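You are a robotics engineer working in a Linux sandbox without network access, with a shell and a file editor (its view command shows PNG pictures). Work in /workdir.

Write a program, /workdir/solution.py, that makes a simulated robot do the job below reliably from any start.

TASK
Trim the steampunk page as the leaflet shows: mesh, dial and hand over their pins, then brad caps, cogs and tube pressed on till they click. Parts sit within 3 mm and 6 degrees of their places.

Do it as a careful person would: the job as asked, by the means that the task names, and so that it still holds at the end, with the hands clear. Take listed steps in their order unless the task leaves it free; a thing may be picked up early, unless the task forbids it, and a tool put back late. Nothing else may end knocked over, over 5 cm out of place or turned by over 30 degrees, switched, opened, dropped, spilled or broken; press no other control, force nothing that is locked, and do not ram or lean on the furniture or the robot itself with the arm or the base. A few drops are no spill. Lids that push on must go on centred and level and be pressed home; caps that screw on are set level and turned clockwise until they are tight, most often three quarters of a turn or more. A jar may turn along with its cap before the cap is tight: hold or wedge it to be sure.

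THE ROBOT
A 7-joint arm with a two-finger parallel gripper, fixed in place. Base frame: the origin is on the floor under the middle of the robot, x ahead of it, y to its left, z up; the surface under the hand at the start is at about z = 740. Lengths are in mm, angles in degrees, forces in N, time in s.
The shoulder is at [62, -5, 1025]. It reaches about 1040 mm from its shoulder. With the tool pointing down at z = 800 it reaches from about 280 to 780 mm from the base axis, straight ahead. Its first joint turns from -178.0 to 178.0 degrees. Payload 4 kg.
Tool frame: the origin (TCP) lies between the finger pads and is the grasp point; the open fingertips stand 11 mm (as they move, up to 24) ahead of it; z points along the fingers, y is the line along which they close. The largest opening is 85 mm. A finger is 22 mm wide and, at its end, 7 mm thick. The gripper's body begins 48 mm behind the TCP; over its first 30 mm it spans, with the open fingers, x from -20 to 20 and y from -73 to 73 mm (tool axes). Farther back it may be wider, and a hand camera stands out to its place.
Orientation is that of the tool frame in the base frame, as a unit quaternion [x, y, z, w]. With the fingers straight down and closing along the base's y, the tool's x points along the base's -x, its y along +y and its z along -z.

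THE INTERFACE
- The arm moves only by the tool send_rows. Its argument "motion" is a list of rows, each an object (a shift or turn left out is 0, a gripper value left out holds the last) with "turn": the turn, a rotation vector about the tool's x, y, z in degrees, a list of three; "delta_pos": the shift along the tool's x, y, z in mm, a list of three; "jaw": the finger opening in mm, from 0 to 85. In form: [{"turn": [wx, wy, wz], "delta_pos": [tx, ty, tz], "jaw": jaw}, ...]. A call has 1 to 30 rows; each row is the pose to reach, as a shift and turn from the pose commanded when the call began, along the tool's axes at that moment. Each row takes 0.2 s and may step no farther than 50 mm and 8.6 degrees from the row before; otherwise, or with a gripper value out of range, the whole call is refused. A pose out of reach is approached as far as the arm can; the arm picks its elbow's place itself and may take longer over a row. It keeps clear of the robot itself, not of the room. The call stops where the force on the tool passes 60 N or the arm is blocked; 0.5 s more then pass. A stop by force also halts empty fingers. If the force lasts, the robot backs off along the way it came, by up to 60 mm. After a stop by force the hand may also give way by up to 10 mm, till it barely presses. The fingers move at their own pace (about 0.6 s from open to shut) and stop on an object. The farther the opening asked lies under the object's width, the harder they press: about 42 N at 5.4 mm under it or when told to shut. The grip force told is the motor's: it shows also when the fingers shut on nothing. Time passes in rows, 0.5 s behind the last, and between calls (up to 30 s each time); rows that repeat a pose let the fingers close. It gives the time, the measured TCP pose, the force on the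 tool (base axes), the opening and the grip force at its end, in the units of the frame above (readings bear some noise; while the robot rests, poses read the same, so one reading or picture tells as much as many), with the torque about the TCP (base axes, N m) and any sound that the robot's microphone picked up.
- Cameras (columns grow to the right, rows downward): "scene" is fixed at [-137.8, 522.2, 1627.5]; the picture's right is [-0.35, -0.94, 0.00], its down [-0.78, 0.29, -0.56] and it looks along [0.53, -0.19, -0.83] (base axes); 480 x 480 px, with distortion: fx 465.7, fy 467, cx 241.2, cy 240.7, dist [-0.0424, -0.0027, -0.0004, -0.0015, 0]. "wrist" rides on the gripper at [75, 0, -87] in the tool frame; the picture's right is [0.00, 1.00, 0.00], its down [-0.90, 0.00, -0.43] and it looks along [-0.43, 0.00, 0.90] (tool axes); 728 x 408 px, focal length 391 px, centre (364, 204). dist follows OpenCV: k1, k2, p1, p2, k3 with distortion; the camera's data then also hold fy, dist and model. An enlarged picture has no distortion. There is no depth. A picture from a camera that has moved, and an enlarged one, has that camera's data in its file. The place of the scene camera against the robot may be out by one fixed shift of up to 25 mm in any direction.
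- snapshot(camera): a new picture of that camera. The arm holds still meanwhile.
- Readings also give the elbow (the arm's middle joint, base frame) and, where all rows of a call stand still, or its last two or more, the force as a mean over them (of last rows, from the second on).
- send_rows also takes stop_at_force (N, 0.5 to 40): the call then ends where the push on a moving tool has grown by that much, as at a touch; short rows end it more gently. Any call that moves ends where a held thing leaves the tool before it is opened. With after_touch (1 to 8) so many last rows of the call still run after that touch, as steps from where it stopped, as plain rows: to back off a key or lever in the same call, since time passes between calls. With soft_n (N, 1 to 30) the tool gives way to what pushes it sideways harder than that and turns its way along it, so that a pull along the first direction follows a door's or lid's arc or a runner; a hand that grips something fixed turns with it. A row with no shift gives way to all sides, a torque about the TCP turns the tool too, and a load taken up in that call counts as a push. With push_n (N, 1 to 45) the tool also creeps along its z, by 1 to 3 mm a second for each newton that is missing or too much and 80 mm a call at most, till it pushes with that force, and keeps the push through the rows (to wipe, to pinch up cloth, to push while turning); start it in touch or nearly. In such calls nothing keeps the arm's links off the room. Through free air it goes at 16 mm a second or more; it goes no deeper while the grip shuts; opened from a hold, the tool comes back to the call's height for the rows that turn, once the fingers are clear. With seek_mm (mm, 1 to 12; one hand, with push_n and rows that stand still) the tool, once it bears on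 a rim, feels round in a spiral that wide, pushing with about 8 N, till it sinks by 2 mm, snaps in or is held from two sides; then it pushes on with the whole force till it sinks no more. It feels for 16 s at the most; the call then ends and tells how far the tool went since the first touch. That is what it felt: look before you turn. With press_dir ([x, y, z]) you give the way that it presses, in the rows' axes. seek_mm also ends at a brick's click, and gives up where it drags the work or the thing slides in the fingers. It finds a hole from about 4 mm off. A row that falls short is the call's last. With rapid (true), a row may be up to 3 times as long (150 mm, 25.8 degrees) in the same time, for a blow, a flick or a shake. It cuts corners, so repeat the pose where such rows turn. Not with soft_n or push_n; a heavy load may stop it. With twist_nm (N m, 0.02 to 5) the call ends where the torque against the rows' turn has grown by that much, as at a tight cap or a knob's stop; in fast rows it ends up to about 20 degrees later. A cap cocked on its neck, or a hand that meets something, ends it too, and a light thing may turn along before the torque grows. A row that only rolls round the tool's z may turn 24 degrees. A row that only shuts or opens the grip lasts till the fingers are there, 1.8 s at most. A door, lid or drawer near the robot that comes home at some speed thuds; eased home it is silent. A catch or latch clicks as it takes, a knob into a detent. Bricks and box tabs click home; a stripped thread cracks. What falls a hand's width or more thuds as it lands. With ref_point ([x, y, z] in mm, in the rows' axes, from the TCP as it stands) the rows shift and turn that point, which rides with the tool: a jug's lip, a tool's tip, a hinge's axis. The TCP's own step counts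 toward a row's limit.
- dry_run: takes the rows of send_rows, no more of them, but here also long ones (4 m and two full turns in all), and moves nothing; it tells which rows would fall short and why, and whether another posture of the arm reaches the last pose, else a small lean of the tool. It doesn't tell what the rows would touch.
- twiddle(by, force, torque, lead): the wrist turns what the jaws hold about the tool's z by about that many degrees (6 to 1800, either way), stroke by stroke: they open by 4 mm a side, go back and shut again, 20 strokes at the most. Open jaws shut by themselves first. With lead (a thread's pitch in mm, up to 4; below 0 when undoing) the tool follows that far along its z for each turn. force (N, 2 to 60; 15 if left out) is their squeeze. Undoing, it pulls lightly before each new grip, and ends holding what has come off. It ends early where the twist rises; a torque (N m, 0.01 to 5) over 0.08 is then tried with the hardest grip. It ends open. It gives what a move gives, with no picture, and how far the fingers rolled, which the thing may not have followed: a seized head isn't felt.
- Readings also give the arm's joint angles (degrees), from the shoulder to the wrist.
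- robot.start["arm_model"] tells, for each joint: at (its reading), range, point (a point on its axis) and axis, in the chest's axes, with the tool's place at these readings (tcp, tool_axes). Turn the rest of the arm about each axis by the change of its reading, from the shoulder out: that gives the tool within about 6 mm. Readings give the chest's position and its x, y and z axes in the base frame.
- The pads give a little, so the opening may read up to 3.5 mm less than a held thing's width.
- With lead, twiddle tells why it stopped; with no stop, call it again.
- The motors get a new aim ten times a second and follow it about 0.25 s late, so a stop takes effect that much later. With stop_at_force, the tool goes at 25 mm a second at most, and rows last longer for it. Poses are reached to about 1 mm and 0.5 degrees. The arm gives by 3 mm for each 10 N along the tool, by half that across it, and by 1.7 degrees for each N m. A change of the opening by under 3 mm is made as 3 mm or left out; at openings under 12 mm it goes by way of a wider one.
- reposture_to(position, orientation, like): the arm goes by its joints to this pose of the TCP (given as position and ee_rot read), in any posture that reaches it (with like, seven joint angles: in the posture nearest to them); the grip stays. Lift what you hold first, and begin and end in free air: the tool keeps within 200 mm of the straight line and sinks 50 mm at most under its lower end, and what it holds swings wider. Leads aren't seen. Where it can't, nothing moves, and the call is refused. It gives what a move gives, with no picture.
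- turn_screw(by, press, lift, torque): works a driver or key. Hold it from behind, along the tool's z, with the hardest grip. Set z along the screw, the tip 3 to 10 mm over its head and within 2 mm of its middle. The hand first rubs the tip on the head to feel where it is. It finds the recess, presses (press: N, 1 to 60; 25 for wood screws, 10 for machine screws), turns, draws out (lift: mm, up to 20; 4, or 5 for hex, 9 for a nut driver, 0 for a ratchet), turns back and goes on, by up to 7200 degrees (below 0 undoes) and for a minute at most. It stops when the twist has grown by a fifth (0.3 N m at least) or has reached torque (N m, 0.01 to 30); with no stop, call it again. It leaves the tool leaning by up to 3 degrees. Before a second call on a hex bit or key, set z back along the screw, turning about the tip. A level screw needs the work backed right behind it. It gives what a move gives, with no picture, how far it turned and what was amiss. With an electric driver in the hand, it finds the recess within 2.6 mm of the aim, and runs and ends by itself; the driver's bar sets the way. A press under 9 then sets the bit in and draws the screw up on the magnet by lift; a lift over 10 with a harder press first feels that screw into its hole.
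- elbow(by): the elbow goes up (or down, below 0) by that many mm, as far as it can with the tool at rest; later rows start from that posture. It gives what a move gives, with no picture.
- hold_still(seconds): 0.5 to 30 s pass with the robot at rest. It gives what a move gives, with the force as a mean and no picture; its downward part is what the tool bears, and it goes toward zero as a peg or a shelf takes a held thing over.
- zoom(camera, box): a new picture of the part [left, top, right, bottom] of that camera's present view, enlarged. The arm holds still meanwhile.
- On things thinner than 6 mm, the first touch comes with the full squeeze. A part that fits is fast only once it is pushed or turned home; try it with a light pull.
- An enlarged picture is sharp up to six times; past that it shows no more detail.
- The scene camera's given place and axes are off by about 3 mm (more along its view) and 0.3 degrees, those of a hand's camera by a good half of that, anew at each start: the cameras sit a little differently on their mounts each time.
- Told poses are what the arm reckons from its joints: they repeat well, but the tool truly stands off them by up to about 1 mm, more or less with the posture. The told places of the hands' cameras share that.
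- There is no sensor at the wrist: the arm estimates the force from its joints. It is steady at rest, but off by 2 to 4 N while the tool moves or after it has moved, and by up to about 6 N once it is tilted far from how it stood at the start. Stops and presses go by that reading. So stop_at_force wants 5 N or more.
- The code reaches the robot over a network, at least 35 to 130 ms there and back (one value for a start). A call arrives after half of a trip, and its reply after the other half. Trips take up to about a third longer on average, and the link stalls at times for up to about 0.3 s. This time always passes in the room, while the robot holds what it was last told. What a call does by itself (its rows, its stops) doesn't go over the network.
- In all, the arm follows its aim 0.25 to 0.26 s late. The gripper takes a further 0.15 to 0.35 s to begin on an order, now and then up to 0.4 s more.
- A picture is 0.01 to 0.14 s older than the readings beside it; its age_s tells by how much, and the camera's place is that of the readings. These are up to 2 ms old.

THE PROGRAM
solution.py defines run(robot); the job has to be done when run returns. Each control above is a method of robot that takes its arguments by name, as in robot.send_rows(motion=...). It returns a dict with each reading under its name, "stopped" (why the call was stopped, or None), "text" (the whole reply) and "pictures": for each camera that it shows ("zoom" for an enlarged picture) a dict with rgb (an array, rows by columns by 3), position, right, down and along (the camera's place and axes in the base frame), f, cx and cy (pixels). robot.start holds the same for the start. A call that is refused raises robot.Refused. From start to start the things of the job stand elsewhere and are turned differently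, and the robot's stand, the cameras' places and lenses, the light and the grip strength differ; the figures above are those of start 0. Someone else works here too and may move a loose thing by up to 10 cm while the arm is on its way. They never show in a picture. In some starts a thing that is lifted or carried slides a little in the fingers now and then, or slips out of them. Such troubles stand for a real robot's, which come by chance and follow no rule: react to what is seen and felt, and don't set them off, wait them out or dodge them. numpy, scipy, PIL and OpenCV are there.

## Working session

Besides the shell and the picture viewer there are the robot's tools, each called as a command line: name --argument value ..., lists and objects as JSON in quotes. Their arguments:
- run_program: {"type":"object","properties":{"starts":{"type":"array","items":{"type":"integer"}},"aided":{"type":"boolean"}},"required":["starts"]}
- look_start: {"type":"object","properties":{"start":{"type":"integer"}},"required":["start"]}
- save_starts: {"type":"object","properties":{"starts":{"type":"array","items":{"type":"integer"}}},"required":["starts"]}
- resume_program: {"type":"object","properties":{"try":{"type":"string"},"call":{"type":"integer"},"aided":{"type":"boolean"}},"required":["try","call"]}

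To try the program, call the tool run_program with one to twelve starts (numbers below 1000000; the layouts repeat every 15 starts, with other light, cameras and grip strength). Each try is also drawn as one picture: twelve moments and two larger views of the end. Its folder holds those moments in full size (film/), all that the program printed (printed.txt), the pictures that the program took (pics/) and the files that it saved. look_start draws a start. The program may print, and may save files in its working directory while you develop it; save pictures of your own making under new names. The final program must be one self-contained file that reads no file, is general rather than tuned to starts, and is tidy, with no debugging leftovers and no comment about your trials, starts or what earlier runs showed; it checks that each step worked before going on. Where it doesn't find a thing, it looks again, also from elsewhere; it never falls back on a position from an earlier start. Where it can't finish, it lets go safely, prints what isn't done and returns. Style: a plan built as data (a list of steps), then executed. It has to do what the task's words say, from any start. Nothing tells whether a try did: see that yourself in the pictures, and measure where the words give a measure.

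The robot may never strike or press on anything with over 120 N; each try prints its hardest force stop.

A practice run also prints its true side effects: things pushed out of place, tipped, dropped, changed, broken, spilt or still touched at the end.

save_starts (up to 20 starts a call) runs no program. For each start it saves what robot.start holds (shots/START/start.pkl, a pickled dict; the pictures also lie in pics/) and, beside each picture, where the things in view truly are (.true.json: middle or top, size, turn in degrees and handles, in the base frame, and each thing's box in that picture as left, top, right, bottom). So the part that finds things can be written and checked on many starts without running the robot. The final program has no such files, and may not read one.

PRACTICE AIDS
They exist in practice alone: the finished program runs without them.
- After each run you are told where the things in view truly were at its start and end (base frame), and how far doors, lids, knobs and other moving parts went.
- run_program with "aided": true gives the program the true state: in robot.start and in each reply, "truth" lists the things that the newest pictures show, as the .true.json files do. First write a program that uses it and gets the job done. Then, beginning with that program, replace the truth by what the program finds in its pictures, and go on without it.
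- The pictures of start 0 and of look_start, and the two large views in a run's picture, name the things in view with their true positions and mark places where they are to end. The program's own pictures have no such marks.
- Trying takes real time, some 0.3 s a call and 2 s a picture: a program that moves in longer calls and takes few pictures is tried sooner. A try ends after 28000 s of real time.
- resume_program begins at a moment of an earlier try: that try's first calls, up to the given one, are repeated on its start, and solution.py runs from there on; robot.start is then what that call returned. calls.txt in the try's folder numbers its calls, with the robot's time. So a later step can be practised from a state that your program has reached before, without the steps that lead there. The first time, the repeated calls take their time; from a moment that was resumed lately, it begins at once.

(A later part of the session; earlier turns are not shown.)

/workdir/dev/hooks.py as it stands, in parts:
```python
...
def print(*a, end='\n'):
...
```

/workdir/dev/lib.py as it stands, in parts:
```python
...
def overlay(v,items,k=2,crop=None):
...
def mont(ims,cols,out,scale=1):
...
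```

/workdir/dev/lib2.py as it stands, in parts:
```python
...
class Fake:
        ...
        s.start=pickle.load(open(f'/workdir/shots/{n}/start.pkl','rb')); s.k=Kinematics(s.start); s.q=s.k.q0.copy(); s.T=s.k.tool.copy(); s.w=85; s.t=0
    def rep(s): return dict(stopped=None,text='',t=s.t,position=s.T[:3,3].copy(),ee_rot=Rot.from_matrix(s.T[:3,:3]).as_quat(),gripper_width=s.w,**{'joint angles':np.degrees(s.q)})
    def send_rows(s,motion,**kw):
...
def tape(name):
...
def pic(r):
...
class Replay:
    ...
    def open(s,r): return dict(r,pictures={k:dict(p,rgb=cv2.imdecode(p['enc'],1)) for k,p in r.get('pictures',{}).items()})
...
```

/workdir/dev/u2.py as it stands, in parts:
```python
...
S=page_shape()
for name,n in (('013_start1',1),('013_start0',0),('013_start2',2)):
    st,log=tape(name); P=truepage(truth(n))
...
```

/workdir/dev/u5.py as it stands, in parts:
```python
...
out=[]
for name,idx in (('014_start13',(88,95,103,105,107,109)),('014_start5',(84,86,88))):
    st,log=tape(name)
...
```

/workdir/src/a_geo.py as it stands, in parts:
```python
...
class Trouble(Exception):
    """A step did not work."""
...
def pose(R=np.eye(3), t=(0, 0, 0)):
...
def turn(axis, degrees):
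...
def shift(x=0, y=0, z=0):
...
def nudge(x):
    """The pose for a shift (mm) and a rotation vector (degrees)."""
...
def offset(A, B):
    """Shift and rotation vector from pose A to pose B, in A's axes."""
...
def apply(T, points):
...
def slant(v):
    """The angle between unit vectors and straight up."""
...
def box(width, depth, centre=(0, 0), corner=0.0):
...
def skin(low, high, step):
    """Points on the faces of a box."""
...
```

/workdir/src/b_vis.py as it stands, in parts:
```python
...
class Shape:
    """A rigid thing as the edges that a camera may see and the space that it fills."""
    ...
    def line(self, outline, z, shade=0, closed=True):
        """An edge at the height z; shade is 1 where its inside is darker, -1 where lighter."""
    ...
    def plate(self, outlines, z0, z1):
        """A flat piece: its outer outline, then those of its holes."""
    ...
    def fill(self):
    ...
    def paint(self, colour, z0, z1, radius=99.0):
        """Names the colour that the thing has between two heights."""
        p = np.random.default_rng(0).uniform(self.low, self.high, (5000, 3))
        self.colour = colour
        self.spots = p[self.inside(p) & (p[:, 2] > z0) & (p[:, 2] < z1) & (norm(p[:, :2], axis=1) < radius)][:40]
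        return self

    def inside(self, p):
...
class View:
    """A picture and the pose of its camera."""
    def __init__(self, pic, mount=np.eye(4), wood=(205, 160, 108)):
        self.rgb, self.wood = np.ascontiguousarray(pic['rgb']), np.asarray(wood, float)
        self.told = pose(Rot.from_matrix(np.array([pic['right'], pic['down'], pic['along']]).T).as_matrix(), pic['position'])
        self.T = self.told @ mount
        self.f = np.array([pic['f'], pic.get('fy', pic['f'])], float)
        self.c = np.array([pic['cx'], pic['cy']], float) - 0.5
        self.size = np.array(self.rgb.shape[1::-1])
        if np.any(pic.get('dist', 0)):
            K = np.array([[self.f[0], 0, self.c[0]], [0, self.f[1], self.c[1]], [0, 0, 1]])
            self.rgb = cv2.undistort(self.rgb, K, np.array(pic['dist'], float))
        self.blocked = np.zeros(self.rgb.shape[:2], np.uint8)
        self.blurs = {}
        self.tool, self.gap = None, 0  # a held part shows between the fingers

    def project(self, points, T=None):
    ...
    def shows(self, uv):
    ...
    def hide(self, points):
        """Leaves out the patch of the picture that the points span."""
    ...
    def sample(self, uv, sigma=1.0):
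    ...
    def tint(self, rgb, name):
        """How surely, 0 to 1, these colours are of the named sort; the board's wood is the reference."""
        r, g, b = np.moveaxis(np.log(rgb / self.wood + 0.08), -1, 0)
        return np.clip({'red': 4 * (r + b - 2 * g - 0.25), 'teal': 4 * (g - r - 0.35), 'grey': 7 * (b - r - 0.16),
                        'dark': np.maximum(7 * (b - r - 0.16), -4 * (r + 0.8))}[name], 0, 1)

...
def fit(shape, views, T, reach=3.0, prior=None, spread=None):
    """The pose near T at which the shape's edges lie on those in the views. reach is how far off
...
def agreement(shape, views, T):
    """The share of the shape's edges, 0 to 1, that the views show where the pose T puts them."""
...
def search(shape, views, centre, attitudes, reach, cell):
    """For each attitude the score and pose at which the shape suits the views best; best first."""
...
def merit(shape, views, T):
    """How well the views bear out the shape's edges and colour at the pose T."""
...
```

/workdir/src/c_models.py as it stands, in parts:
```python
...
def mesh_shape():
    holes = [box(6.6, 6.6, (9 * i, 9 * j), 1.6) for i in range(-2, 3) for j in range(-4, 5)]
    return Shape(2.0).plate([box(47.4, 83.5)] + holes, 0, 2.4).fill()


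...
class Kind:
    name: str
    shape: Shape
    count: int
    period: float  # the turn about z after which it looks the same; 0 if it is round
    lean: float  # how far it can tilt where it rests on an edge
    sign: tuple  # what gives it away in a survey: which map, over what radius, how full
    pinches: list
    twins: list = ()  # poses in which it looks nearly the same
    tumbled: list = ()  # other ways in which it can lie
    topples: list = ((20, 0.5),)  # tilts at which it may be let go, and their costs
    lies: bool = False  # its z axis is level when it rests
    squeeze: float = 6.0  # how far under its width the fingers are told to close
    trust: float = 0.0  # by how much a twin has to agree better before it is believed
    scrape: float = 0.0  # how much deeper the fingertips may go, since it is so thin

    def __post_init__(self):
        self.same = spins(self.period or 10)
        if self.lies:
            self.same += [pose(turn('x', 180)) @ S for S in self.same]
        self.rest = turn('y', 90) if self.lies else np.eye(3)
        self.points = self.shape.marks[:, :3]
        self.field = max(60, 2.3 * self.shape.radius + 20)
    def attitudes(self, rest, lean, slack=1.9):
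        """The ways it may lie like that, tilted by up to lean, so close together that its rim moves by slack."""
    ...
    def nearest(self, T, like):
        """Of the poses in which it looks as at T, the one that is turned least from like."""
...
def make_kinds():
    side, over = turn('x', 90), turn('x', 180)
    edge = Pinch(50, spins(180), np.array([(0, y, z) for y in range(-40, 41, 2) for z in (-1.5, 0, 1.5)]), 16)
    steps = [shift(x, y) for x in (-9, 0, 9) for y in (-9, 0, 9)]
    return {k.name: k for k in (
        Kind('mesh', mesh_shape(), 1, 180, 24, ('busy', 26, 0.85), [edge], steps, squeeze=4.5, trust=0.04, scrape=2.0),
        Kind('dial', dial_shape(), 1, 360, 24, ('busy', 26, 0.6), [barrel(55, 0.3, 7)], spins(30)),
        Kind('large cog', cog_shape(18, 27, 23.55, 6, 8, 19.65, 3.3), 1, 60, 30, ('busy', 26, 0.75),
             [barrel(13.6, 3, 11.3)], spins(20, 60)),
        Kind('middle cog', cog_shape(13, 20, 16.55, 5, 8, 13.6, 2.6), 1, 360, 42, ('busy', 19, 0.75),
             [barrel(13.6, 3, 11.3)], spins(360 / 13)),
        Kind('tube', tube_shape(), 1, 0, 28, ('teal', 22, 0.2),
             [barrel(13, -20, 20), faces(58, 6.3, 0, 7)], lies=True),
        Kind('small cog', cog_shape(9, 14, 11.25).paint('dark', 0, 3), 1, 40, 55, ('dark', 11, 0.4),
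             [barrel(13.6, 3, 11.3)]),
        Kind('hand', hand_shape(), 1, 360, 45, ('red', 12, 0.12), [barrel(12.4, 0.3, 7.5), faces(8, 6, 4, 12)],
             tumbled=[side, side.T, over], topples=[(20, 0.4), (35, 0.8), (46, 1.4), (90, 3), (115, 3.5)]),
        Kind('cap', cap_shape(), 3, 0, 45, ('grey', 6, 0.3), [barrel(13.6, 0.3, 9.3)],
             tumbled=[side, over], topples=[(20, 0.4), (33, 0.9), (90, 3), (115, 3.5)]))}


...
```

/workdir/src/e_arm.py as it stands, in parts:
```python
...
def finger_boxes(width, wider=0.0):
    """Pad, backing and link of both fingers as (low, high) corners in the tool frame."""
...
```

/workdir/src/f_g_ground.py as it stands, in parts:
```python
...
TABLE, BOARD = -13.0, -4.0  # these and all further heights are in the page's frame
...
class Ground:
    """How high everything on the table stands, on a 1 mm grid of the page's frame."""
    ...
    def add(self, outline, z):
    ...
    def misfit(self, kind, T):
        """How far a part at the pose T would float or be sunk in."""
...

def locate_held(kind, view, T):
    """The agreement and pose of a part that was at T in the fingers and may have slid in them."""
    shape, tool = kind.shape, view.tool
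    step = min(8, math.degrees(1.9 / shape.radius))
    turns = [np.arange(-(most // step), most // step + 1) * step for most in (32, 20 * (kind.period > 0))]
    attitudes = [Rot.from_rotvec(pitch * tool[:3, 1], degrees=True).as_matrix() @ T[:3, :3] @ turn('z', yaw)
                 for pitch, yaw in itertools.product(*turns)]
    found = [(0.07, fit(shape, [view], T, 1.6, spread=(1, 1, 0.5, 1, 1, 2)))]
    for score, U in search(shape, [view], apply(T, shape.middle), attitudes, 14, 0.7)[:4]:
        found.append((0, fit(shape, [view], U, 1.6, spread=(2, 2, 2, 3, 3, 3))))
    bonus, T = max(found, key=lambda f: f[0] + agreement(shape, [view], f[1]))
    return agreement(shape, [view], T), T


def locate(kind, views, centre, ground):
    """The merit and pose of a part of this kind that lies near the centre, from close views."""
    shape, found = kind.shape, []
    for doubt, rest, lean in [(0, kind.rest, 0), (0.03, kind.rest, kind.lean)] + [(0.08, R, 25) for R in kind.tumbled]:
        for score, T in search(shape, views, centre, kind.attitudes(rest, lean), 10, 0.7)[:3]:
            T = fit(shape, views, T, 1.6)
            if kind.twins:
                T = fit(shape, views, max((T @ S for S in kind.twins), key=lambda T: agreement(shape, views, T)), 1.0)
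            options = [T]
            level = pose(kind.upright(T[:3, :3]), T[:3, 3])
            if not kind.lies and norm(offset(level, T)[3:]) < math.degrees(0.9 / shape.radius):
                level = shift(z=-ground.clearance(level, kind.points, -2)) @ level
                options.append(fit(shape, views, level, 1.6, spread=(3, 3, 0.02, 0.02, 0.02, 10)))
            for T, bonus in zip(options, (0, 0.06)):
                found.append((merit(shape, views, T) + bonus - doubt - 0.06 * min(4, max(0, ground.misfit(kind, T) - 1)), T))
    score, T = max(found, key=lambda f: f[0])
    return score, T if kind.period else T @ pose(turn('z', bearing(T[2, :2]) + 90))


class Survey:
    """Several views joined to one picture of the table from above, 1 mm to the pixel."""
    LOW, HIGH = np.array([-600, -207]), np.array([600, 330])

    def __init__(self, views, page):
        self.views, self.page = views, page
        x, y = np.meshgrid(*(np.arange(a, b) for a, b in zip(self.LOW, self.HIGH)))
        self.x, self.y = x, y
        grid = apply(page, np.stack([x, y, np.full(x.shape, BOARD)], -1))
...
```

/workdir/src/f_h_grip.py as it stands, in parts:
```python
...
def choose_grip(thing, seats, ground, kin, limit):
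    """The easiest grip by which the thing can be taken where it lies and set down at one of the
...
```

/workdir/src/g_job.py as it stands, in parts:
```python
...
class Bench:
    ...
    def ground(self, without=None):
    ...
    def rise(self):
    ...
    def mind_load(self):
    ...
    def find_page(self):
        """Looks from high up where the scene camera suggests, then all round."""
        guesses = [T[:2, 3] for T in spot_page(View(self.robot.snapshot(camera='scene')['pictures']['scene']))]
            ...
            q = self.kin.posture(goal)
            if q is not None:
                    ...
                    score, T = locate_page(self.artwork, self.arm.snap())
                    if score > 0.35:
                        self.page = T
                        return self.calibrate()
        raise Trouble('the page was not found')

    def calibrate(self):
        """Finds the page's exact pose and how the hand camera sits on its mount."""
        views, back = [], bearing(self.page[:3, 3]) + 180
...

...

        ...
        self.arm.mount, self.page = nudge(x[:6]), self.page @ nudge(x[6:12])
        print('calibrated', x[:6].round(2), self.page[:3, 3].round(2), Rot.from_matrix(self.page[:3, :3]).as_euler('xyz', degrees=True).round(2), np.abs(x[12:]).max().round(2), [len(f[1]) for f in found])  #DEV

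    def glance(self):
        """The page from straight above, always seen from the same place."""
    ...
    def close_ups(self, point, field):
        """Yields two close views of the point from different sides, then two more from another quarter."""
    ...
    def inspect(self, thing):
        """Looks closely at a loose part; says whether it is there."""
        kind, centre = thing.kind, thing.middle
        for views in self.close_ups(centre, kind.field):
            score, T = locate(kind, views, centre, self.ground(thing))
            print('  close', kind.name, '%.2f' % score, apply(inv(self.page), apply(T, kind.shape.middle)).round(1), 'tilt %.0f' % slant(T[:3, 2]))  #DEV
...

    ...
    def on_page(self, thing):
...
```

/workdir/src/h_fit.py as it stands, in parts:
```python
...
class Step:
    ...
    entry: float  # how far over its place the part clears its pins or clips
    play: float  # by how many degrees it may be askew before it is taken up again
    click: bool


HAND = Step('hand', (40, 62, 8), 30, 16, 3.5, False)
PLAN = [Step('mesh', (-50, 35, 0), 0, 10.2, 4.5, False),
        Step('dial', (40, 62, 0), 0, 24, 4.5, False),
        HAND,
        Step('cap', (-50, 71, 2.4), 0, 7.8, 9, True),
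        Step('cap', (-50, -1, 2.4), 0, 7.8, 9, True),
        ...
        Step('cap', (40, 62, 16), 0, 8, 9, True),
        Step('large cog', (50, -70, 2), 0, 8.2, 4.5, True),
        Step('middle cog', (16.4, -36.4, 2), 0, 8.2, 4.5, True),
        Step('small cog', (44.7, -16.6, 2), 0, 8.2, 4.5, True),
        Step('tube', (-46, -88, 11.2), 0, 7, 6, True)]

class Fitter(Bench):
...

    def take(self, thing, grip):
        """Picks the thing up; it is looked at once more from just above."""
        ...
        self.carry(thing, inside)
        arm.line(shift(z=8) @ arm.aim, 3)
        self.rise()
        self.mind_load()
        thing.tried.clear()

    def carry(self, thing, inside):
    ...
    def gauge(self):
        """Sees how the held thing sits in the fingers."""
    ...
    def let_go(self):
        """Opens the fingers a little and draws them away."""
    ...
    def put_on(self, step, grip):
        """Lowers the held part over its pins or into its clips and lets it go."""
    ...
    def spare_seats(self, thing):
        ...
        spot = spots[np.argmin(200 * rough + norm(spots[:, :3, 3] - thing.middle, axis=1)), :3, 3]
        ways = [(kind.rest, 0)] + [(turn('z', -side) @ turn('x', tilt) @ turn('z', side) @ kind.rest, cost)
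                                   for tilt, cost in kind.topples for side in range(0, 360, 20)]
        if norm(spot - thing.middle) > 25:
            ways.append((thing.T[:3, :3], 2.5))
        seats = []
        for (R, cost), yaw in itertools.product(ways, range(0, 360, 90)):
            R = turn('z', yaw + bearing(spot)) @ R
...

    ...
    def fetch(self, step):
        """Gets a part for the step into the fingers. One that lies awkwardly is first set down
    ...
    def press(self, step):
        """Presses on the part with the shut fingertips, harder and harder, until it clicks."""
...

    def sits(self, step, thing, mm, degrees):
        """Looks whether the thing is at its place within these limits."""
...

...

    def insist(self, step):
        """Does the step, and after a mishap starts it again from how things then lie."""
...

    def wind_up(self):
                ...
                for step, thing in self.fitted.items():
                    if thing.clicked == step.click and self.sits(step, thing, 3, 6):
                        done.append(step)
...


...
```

View /workdir/pics/h13.png

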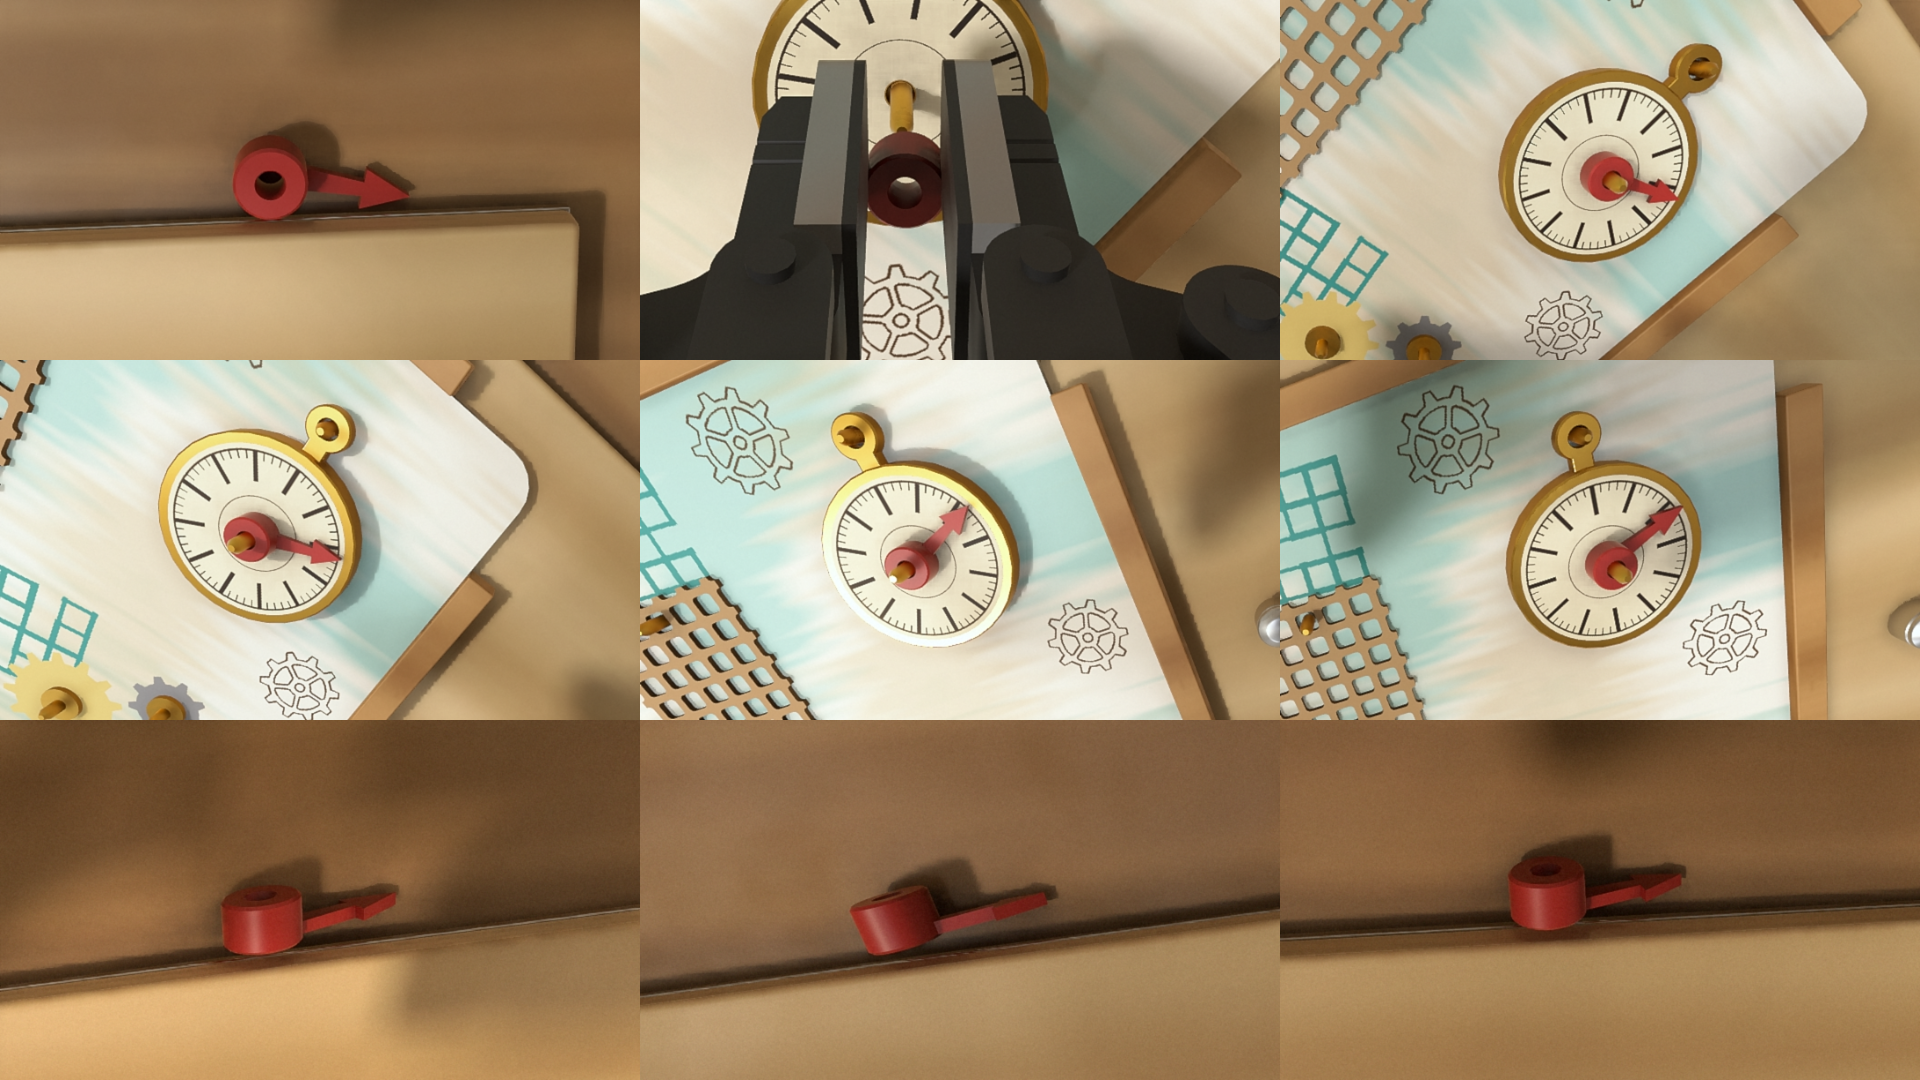

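```bash
cd /workdir; cat > dev/u6.py <<'E'
exec(open('/workdir/dev/lib2.py').read())
st,log=tape('014_start5')
mount=nudge(np.array([-0.48,1.5,0.34,0.06,0,-0.07])); page=pose(Rot.from_euler('xyz',[0.08,-0.01,-45.07],degrees=True).as_matrix(),[378.29,484.97,753.01])
K=make_kinds(); k=K['hand']; g=Ground(page,[(-330,240),(330,240)])
V=[View(pic(log[i][2]),mount) for i in (7,9,11)  if log[i][0]=='snapshot']
v=View(pic([r for n,kw,r in log if n=='snapshot'][3]),mount)
bare=apply(page,[(x,y,BOARD) for x in np.r_[-300:-110:10,120:310:10] for y in range(-140,141,10)]); uv=v.project(bare); wood=np.median(v.sample(uv)[v.shows(uv)],0); print(wood)
vs=[View(pic(log[i][2]),mount,wood) for i in (83,85)]; v3=View(pic(log[87][2]),mount,wood)
c=apply(page,(177,155,-9)); shape=k.shape; items=[]
for doubt,rest,lean in [(0,k.rest,0),(0.03,k.rest,k.lean)]+[(0.08,R,25) for R in k.tumbled]:
    for score,T in search(shape,vs,c,k.attitudes(rest,lean),10,0.7)[:3]:
        U=fit(shape,vs,T,1.6); W=fit(shape,vs,U,2.5)
        print(doubt,'%.2f'%score,'| %.2f %.2f %.1f'%(merit(shape,vs,U),agreement(shape,vs,U),g.misfit(k,U)),apply(inv(page),apply(U,shape.middle)),U[2,:3],'| %.2f'%merit(shape,vs,W),W[2,:3])
        items.append((merit(shape,vs,U),U))
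items.sort(key=lambda x:-x[0])
mont([overlay(v,[(shape,T)],2,(c,220)) for s,T in items[:3] for v in vs+[v3]],3,'h5.png')
E
OMP_NUM_THREADS=1 python dev/u6.py
```

```text
[215.23 171.33 115.41]
0 0.31 | 0.33 0.39 0.4 [176.18 151.13  -8.93] [ 0.03 -0.01  1.  ] | 0.34 [0.05 0.02 1.  ]
0 0.26 | 0.28 0.37 0.6 [176.45 149.64  -9.1 ] [-0.04 -0.02  1.  ] | 0.28 [-0.07  0.04  1.  ]
0 0.25 | 0.23 0.35 1.9 [175.9  149.29  -9.77] [-0.08  0.05  1.  ] | 0.26 [-0.11  0.12  0.99]
0.03 0.35 | 0.30 0.41 1.6 [176.27 150.69  -8.44] [-0.   -0.42  0.91] | 0.26 [ 0.01 -0.35  0.94]
0.03 0.34 | 0.28 0.37 0.8 [176.4  149.57  -9.16] [-0.04 -0.04  1.  ] | 0.29 [-0.07  0.04  1.  ]
0.03 0.34 | 0.36 0.41 2.6 [176.22 152.5   -6.27] [ 0.24 -0.63  0.74] | 0.36 [ 0.21 -0.65  0.73]
0.08 0.48 | 0.39 0.46 1.6 [177.73 147.07  -8.14] [-0.05  0.97  0.23] | 0.39 [-0.12  0.96  0.26]
0.08 0.44 | 0.47 0.52 3.0 [174.97 150.48  -9.8 ] [-0.1   0.95  0.3 ] | 0.45 [-0.21  0.93  0.3 ]
0.08 0.43 | 0.33 0.40 10.2 [178.27 146.67  -7.67] [0.22 0.94 0.28] | 0.31 [0.37 0.91 0.19]
0.08 0.56 | 0.53 0.64 0.3 [175.73 150.72  -7.81] [-0.16 -0.94 -0.31] | 0.54 [-0.17 -0.93 -0.32]
0.08 0.55 | 0.50 0.58 0.4 [175.79 150.95  -8.78] [-0.24 -0.95 -0.21] | 0.44 [-0.29 -0.92 -0.25]
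0.08 0.54 | 0.47 0.59 1.1 [176.09 151.99  -5.86] [ 0.13 -0.93 -0.33] | 0.52 [ 0.51 -0.8  -0.32]
0.08 0.36 | 0.27 0.36 2.9 [177.18 150.42 -10.33] [ 0.04  0.3  -0.95] | 0.26 [ 0.06  0.29 -0.96]
0.08 0.36 | 0.29 0.39 2.2 [176.89 150.5  -11.29] [-0.01 -0.01 -1.  ] | 0.34 [ 0.01 -0.06 -1.  ]
0.08 0.36 | 0.37 0.42 2.5 [177.38 153.43  -9.73] [ 0.04 -0.36 -0.93] | 0.40 [ 0.12 -0.47 -0.87]
```

View /workdir/pics/h5.png

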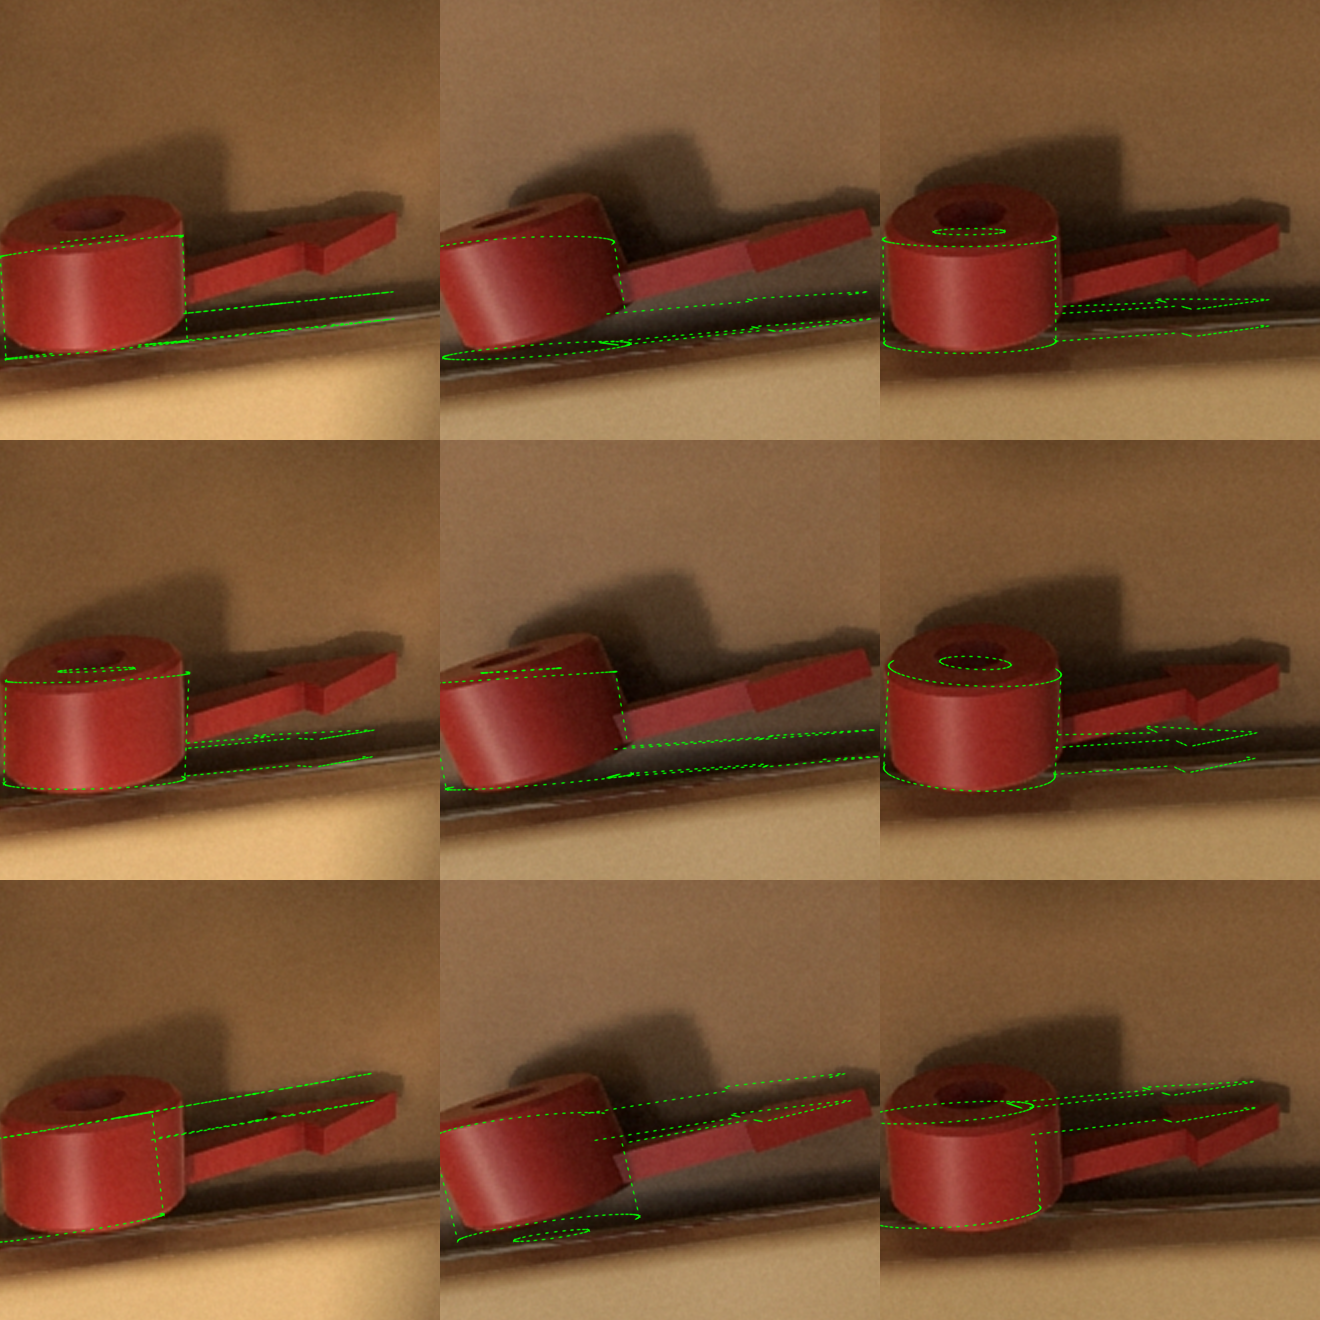

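```bash
cd /workdir; cat dev/t13.py; python - <<'E'
def sub(f,a,b,n=1):
    s=open('src/'+f).read(); assert s.count(a)>=1,(f,a); assert n==0 or s.count(a)==n,(f,a,s.count(a)); open('src/'+f,'w').write(s.replace(a,b))
sub('b_vis.py',"""        p = np.random.default_rng(0).uniform(self.low, self.high, (5000, 3))
        self.colour = colour
        self.spots = p[self.inside(p) & (p[:, 2] > z0) & (p[:, 2] < z1) & (norm(p[:, :2], axis=1) < radius)][:40]
""","""        p = np.random.default_rng(0).uniform(self.low, self.high, (20000, 3))
        p = p[self.inside(p) & (p[:, 2] > z0) & (p[:, 2] < z1) & (norm(p[:, :2], axis=1) < radius)]
        along = np.linspace(p[:, 0].min(), p[:, 0].max(), 44)[2:-2]
        self.colour, self.spots = colour, p[np.abs(p[:, :1] - along).argmin(0)]
""")
sub('c_models.py',"tumbled=[side, side.T, over]","tumbled=[side @ turn('z', -9), side.T @ turn('z', 9), over]")
sub('f_g_ground.py',"""    for doubt, rest, lean in [(0, kind.rest, 0), (0.03, kind.rest, kind.lean)] + [(0.08, R, 25) for R in kind.tumbled]:
""","""    ways = [(0, kind.rest, 0), (0.03, kind.rest, kind.lean)]
    for doubt, rest, lean in ways + [way for R in kind.tumbled for way in ((0.06, R, 0), (0.08, R, 25))]:
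""")
E
sed -i 's/\[(0.08,R,25) for R in k.tumbled\]/[(0.08,R,l) for R in k.tumbled for l in (0,25)]/' dev/u6.py; OMP_NUM_THREADS=1 python dev/u6.py
```

```text
exec(open('/workdir/dev/lib2.py').read())
D=dataset(); K=make_kinds(); rng=np.random.default_rng(int(sys.argv[2]) if sys.argv[2:] else 1)
def wood(d):
    P=apply(d['page'],np.c_[np.random.uniform(110,300,800)*np.random.choice([-1,1],800),np.random.uniform(-140,140,800),np.full(800,-4)])
    return np.median(np.vstack([v.sample(uv)[v.shows(uv)] for v in d['survey'] for uv in [v.project(P)]]),0)
res={}
for n in list(D)[int(sys.argv[1])::2]:
    d=D[n]; w=wood(d); g=Ground(d['page'],[(-330,240),(330,240)])
    for i,(a,t,vs) in enumerate(d['close']):
        for v in vs: v.wood=w
        k=K[kname(a)]
        tr=nearest_truth(a,t,vs)
        if tr is None: continue
        c=np.array(tr['centre'])+rng.uniform(-4,4,3); t0=time.time()
        m,T=locate(k,vs,c,g); res[n,i]=T
        e=apply(T,k.shape.middle)-tr['centre']; tilt=slant(T[:3,2]) if k.name!='tube' else abs(90-slant(T[:3,2]))
        dy=(bearing(T[:3,2 if k.name=='tube' else 0])-tr['yaw']+180)%360-180
        per=180 if k.name=='tube' else k.period
        dy=(dy+per/2)%per-per/2 if per else 0
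        print('%-10s %2d m %.2f tilt %3.0f/%3.0f'%(k.name,n,m,tilt,tr['tilt']),e.round(1),'%4.0f'%dy,'misfit %.1f'%g.misfit(k,T),'%.1fs'%(time.time()-t0),flush=True); [v.blurs.clear() for v in vs]
pickle.dump(res,open('dev/res_%s.pkl'%sys.argv[1],'wb'))
[215.23 171.33 115.41]
0 0.28 | 0.26 0.34 0.2 [176.58 151.07  -8.76] [-0.01 -0.09  1.  ] | 0.26 [ 0.04 -0.15  0.99]
0 0.24 | 0.22 0.34 2.5 [176.85 151.53 -11.4 ] [0.   0.01 1.  ] | 0.20 [ 0.03 -0.02  1.  ]
0 0.24 | 0.21 0.34 2.7 [176.8  150.75 -11.22] [ 0.03 -0.01  1.  ] | 0.20 [ 0.01 -0.01  1.  ]
0.03 0.30 | 0.32 0.41 2.6 [176.22 152.5   -6.27] [ 0.24 -0.63  0.74] | 0.31 [ 0.21 -0.65  0.73]
0.03 0.30 | 0.26 0.37 2.4 [176.12 151.02  -9.36] [-0.14 -0.22  0.96] | 0.26 [-0.16 -0.22  0.96]
0.03 0.29 | 0.32 0.39 3.1 [176.54 152.14  -8.42] [-0.01 -0.73  0.68] | 0.33 [-0.   -0.72  0.7 ]
0.08 0.26 | 0.27 0.40 3.1 [176.88 147.17 -11.42] [-0.18  0.98 -0.  ] | 0.28 [-0.12  0.99 -0.01]
0.08 0.24 | 0.31 0.51 21.4 [176.75 146.92 -20.72] [-0.22  0.97 -0.08] | 0.30 [-0.31  0.93 -0.18]
0.08 0.23 | 0.29 0.36 0.2 [176.17 149.73  -7.44] [-0.06  1.   -0.  ] | 0.30 [0.02 1.   0.05]
0.08 0.37 | 0.29 0.44 4.0 [176.3  146.49 -11.26] [-0.23  0.96  0.18] | 0.27 [-0.25  0.95  0.18]
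0.08 0.37 | 0.33 0.49 5.0 [176.6  150.25 -11.75] [-0.29  0.93  0.21] | 0.37 [-0.26  0.92  0.29]
0.08 0.36 | 0.41 0.58 1.1 [176.13 150.99  -7.94] [-0.11  0.94  0.31] | 0.41 [-0.1   0.94  0.32]
0.08 0.50 | 0.82 0.83 0.8 [176.03 153.91  -8.93] [-0.15 -0.99  0.02] | 0.83 [-0.15 -0.99  0.02]
0.08 0.41 | 0.66 0.67 0.8 [176.13 154.07  -8.46] [-0.1  -0.99 -0.03] | 0.82 [-0.15 -0.99  0.02]
0.08 0.30 | 0.37 0.53 1.3 [175.29 153.28  -3.76] [ 0.18 -0.98 -0.05] | 0.42 [ 0.44 -0.9  -0.08]
0.08 0.50 | 0.82 0.83 0.8 [176.03 153.91  -8.93] [-0.15 -0.99  0.02] | 0.83 [-0.15 -0.99  0.02]
0.08 0.49 | 0.60 0.60 0.9 [176.11 153.68  -8.9 ] [-0.17 -0.98 -0.12] | 0.82 [-0.16 -0.99  0.01]
0.08 0.46 | 0.40 0.58 0.8 [175.79 150.91  -8.94] [-0.21 -0.95 -0.21] | 0.33 [-0.3  -0.92 -0.25]
0.08 0.31 | 0.27 0.36 2.4 [176.9  151.27 -11.5 ] [-0.01 -0.   -1.  ] | 0.32 [ 0.02 -0.11 -0.99]
0.08 0.28 | 0.22 0.33 2.7 [176.76 151.12 -11.76] [-0.02 -0.05 -1.  ] | 0.31 [ 0.05 -0.21 -0.98]
0.08 0.28 | 0.25 0.40 6.7 [179.26 149.88 -15.01] [ 0.06  0.   -1.  ] | 0.22 [ 0.06  0.   -1.  ]
0.08 0.32 | 0.31 0.40 3.2 [176.79 151.56 -12.81] [-0.13 -0.13 -0.98] | 0.30 [-0.11 -0.21 -0.97]
0.08 0.32 | 0.24 0.36 3.0 [177.3  150.38 -10.67] [ 0.03  0.27 -0.96] | 0.23 [ 0.02  0.26 -0.96]
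0.08 0.31 | 0.24 0.36 3.0 [177.23 150.32 -11.18] [-0.03  0.27 -0.96] | 0.24 [-0.    0.26 -0.96]
```

```bash
cd /workdir; python - <<'E'
def sub(f,a,b,n=1):
    s=open('src/'+f).read(); assert s.count(a)>=1,(f,a); assert n==0 or s.count(a)==n,(f,a,s.count(a)); open('src/'+f,'w').write(s.replace(a,b))
sub('b_vis.py',"""                        'dark': np.maximum""","""                        'tan': 8 * (0.3 - b + r), 'dark': np.maximum""")
sub('c_models.py',"""    return Shape(2.0).plate([box(47.4, 83.5)] + holes, 0, 2.4).fill()
""","""    s = Shape(2.0).plate([box(47.4, 83.5)] + holes, 0, 2.4).fill()
    border = [(x, y) for x in np.linspace(-20, 20, 12) for y in (-40.5, 40.5)] + [(x, y) for x in (-22.5, 22.5) for y in range(-35, 36, 10)]
    s.colour, s.spots = 'tan', np.c_[border, np.full(len(border), 2.4)]
    return s
""")
sub('c_models.py',"squeeze=4.5, trust=0.04, scrape","squeeze=4.5, scrape")
sub('c_models.py',"""    trust: float = 0.0  # by how much a twin has to agree better before it is believed
""","")
sub('f_g_ground.py',"""    bonus, T = max(found, key=lambda f: f[0] + agreement(shape, [view], f[1]))
    return agreement""","""    bonus, T = max(found, key=lambda f: f[0] + merit(shape, [view], f[1]))
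    if kind.name == 'mesh':
        T = fit(shape, [view], best_twin(kind, [view], T), 1.0, spread=(1, 1, 0.5, 1, 1, 2))
    return agreement""")
sub('f_g_ground.py',"fit(shape, views, max((T @ S for S in kind.twins), key=lambda T: agreement(shape, views, T)), 1.0)","fit(shape, views, best_twin(kind, views, T), 1.0)")
sub('f_g_ground.py',"def locate_held(",'''def best_twin(kind, views, T):
    return max((T @ S for S in kind.twins), key=lambda U: merit(kind.shape, views, U))


def locate_held(''')
sub('f_g_ground.py',"""            T = fit(shape, views, T, 1.6)
            if kind.twins:
                T = fit(shape, views, best_twin(kind, views, T), 1.0)
""","""            T = fit(shape, views, best_twin(kind, views, fit(shape, views, T, 1.6)), 1.0)
""")
sub('c_models.py',"twins: list = ()  #","twins: list = (np.eye(4),)  #")
sub('f_g_ground.py',"class Survey:",'''def locate_seated(kind, views, seat):
    """The agreement and pose of a part that should be at about its seat."""
    shape = kind.shape
    starts = [seat, shift(z=2) @ seat] + [T for _, T in search(shape, views, apply(seat, shape.middle), kind.attitudes(kind.rest, 0), 4, 0.7)[:2]]
    found = [fit(shape, views, best_twin(kind, views, fit(shape, views, T, 2.5)), 1.0) for T in starts]
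    T = max(found, key=lambda T: merit(shape, views, T))
    return agreement(shape, views, T), kind.nearest(T, seat)


class Survey:''')
sub('g_job.py',"""        kind, centre = thing.kind, thing.middle
        for views in self.close_ups(centre, kind.field):
""","""        kind, centre, best = thing.kind, thing.middle, 0
        for views in self.close_ups(centre, kind.field):
""")
sub('g_job.py',"""            if score > 0.35:
                thing.T = T
                return True
        self.things.remove(thing)
        self.duds.append(thing)
        return False
""","""            if score > max(best, 0.35):
                best, thing.T = score, T
            if not 0.1 < score < 0.55:
                break
        if not best:
            self.things.remove(thing)
            self.duds.append(thing)
        return best > 0
""")
s=open('src/h_fit.py').read()
a=s.index("    def sits("); b=s.index("    def insist(")
s=s[:a]+'''    def check(self, step, thing, mm, degrees):
        """Looks whether the thing is on its place within mm, and whether it is set right within degrees."""
        kind, seat, views = thing.kind, self.seat(step), []
        over = [t for t in self.things if t.placed and t is not thing and t.T[2, 3] > seat[2, 3] + 1 and norm(t.middle - thing.middle) < 40]
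        for more in self.close_ups(apply(seat, kind.shape.middle), max(100, kind.field)):
            views += more
            page = fit(self.artwork, views, self.page, 1.6, spread=(1, 1, 0.3, 0.02, 0.02, 0.1))
            for other, view in itertools.product(over, more):
                view.hide(apply(other.T, other.kind.points))
            seat = self.seat(step, page)
            score, thing.T = locate_seated(kind, views, seat)
            off, askew = thing.T[:3, 3] - seat[:3, 3], offset(seat, thing.T)[3:]
            print('   check %.2f' % score, off.round(1), askew.round(1), offset(self.page, page)[:3].round(1), np.round(sorted(merit(kind.shape, views, thing.T @ S) for S in kind.twins)[-2:], 2))  #DEV
            there = score > 0.4 and max(norm(off[:2]), abs(off[2]) - 0.7) < mm and norm(askew[:2]) < 9
            if there and abs(askew[2]) < degrees:
                return True, True
        return there, False

    def straighten(self, step, thing):
        """Turns a part that is on its pin, but askew, to its angle."""
        arm, seat = self.arm, thing.kind.nearest(self.seat(step), thing.T)
        grip = choose_grip(thing, [(seat, 0, 0)], self.ground(thing), self.kin, 6)
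        if not grip:
            raise Trouble('there is no way to turn it')
        self.take(thing, grip, lift=False)
        self.gauge()
        now = arm.aim @ self.inside
        arm.line(now @ pose(turn('z', offset(now, seat)[5])) @ inv(self.inside))
        self.let_go()

    def do(self, step):
        """Does what is still to be done of the step, and checks it."""
        if step not in self.fitted:
            grip = self.fetch(step)
            thing, self.arm.clicks = self.held, 0
            self.put_on(step, grip)
            self.fitted[step], thing.placed, thing.clicked = thing, True, self.arm.clicks > 0
        thing = self.fitted[step]
        if not thing.clicked:
            there, straight = self.check(step, thing, 2.2, step.play)
            if there and not straight:
                self.straighten(step, thing)
                there, straight = self.check(step, thing, 2.2, step.play + 1)
            if not there:
                thing.placed = False
                del self.fitted[step]
            if not straight:
                raise Trouble('it does not sit right')
        if step.click and not thing.clicked:
            self.arm.clicks = 0
            self.press(step)
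            thing.clicked = self.arm.clicks > 0
            if not thing.clicked:
                raise Trouble('it did not click home')
        self.duds = []
        if not any(self.on_page(t) for t in self.things if not t.placed):
            self.glances[1:] = [self.glance()]

'''+s[b:]
open('src/h_fit.py','w').write(s)
sub('h_fit.py',"self.sits(step, thing, 3, 6):","all(self.check(step, thing, 3, 6)):")
sub('h_fit.py',"def take(self, thing, grip):","def take(self, thing, grip, lift=True):")
sub('h_fit.py',"""        arm.line(shift(z=8) @ arm.aim, 3)
        self.rise()
        self.mind_load()
        thing.tried.clear()
""","""        if lift:
            arm.line(shift(z=8) @ arm.aim, 3)
            self.rise()
            self.mind_load()
        thing.tried.clear()
""")
sub('h_fit.py',"""        ways = [(kind.rest, 0)] + [(turn('z', -side) @ turn('x', tilt) @ turn('z', side) @ kind.rest, cost)
                                   for tilt, cost in kind.topples for side in range(0, 360, 20)]
        if norm(spot - thing.middle) > 25:
            ways.append((thing.T[:3, :3], 2.5))
""","""        ways = [(kind.rest, 0)] + [(turn('z', -side) @ turn('x', tilt) @ turn('z', side) @ kind.rest, cost)
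                                   for tilt, cost in kind.topples for side in range(0, 360, 20)
                                   if tilt < max(50, slant(thing.T[:3, 2]) - 35)]
        if norm(spot - thing.middle) > 25:
            ways.append((thing.T[:3, :3], 3.5))
""")
s=open('src/h_fit.py').read()
for a,b in (("16, 3.5, False","16, 3, False"),("10.2, 4.5, False","10.2, 4, False"),("24, 4.5, False","24, 4, False"),("7.8, 9, True","7.8, 180, True"),("8, 9, True","8, 180, True"),("8.2, 4.5, True","8.2, 3.5, True"),("7, 6, True","7, 180, True"),("before it is taken up again","before it is turned straight")):
    assert a in s,a; s=s.replace(a,b)
open('src/h_fit.py','w').write(s)
E
cat > dev/u7.py <<'E'
exec(open('/workdir/dev/lib2.py').read())
import re
K=make_kinds(); k=K['mesh']
def setup(name):
    st,log=tape(name); L=open(glob.glob(f'/workdir/runs/{name}*/log.txt')[0]).read()
    a=[np.array(x.split(),float) for x in re.findall(r'\[([^\]]*)\]',L[L.index('calibrated'):])[:3]]
    mount=nudge(a[0]); page=pose(Rot.from_euler('xyz',a[2],degrees=True).as_matrix(),a[1])
    v=View(pic([r for n,kw,r in log if n=='snapshot'][3]),mount)
    bare=apply(page,[(x,y,BOARD) for x in np.r_[-300:-110:10,120:310:10] for y in range(-140,141,10)]); uv=v.project(bare); wood=np.median(v.sample(uv)[v.shows(uv)],0)
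    def view(i):
        v=View(pic(log[i][2]),mount,wood); r=[r for n,kw,r in log[:i] if 'position' in r][-1]
        v.tool,v.gap=pose(Rot.from_quat(r['ee_rot']).as_matrix(),r['position']),r['gripper_width']
        for low,high in finger_boxes(v.gap): v.hide(apply(v.tool,skin(np.subtract(low,1),np.add(high,1),100)))
        return v
    return log,page,view
if __name__=='__main__':
  out=[]
  for name in ('013_start0','014_start11','014_start5','014_start13'):
    log,page,view=setup(name)
    z=[i for i,(n,kw,r) in enumerate(log) if n=='zoom']
    g=[i for i in z if 45<view(i).gap<55][0]; v=view(g); t=[t for t in log[g][2]['truth'] if 'patch' in t['name']][0]
    T=pose(turn('z',t['yaw']),np.array(t['centre'])-(0,0,1.2)); T=fit(k.shape,[v],T,1.6)
    print(name,g,'gauge twins',np.round([merit(k.shape,[v],T@S) for S in k.twins],2))
    for d in (-11,-7,-4,0,4,7,11):
        s,U=locate_held(k,v,T@shift(y=d)); print('  ',d,'%.2f'%s,offset(T,U).round(1))
    vs=[view(i) for i in z if i>g][:2]; seat=page@shift(-50,35,0)
    s,U=locate_seated(k,vs,seat); print(' seated',s,offset(seat,U),np.round([merit(k.shape,vs,U@S) for S in k.twins],2))
    vs=[view(i) for i in z if i<g][-3:-1]; U=fit(k.shape,vs,page@shift(-165,65,4)); print(' rails',np.round([merit(k.shape,vs,U@S) for S in k.twins],2))
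    out.append(overlay(v,[(k.shape,T)],1))
  mont(out,2,'mg.png')
E
OMP_NUM_THREADS=1 python dev/u7.py
```

```text
013_start0 41 gauge twins [0.6  0.74 0.61 0.67 0.82 0.68 0.6  0.74 0.59]
   -11 0.82 [ 0. -0. -0.  0. -0.  0.]
   -7 0.82 [ 0. -0. -0. -0.  0. -0.]
   -4 0.82 [ 0. -0. -0.  0.  0.  0.]
   0 0.82 [-0. -0. -0. -0.  0.  0.]
   4 0.82 [0. 0. 0. 0. 0. 0.]
   7 0.82 [0. 0. 0. 0. 0. 0.]
   11 0.82 [0. 0. 0. 0. 0. 0.]
 seated 0.86803305 [ 0.57  0.99  0.05  0.21 -0.04 -0.09] [0.52 0.66 0.59 0.7  0.86 0.78 0.52 0.66 0.56]
 rails [0.63 0.69 0.63 0.75 0.82 0.75 0.65 0.7  0.64]
014_start11 40 gauge twins [0.55 0.69 0.56 0.61 0.77 0.63 0.55 0.7  0.55]
   -11 0.77 [-0. -0. -0. -0. -0. -0.]
   -7 0.77 [ 0. -0. -0. -0. -0. -0.]
   -4 0.77 [-0. -0. -0. -0. -0. -0.]
   0 0.77 [-0.  0.  0. -0.  0. -0.]
   4 0.77 [ 0. -0. -0. -0.  0.  0.]
   7 0.77 [-0. -0. -0. -0.  0. -0.]
   11 0.77 [-0. -0. -0. -0.  0. -0.]
 seated 0.8597518 [-0.02 -0.47 -0.74  0.04  0.12  0.1 ] [0.54 0.67 0.55 0.7  0.86 0.72 0.51 0.65 0.52]
 rails [0.62 0.67 0.61 0.73 0.78 0.72 0.62 0.67 0.62]
014_start5 41 gauge twins [0.59 0.74 0.61 0.68 0.82 0.67 0.6  0.74 0.6 ]
   -11 0.81 [ 0.  -0.  -0.  -0.  -0.1 -0. ]
   -7 0.82 [ 0.  -0.  -0.  -0.  -0.1 -0. ]
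   -4 0.82 [ 0.  -0.  -0.  -0.  -0.1 -0. ]
   0 0.82 [ 0.  -0.  -0.  -0.  -0.1 -0. ]
   4 0.81 [ 0.  -0.  -0.  -0.  -0.1 -0. ]
   7 0.81 [ 0.  -0.  -0.  -0.  -0.1 -0. ]
   11 0.82 [ 0.  -0.  -0.  -0.  -0.1 -0. ]
 seated 0.7914612 [-0.73 -0.13 -0.25  0.    0.12  0.02] [0.47 0.6  0.54 0.64 0.79 0.7  0.47 0.6  0.51]
 rails [0.65 0.72 0.68 0.76 0.83 0.77 0.65 0.71 0.65]
014_start13 41 gauge twins [0.45 0.58 0.48 0.51 0.64 0.55 0.45 0.56 0.47]
   -11 0.86 [ 0.   0.2 -0.5  2.3 -0.3  0. ]
   -7 0.86 [ 0.   0.2 -0.5  2.3 -0.3  0. ]
   -4 0.86 [ 0.   0.2 -0.5  2.3 -0.3  0. ]
   0 0.86 [ 0.   0.2 -0.5  2.3 -0.3  0. ]
   4 0.86 [ 0.   0.2 -0.5  2.3 -0.3  0. ]
   7 0.86 [ 0.   0.2 -0.5  2.3 -0.3  0. ]
   11 0.86 [ 0.   0.2 -0.5  2.3 -0.3  0. ]
 seated 0.87155396 [-0.12 -0.03 -0.74  0.05 -0.13  0.28] [0.51 0.66 0.54 0.69 0.87 0.75 0.51 0.66 0.58]
 rails [0.64 0.71 0.68 0.75 0.83 0.78 0.65 0.71 0.66]
```

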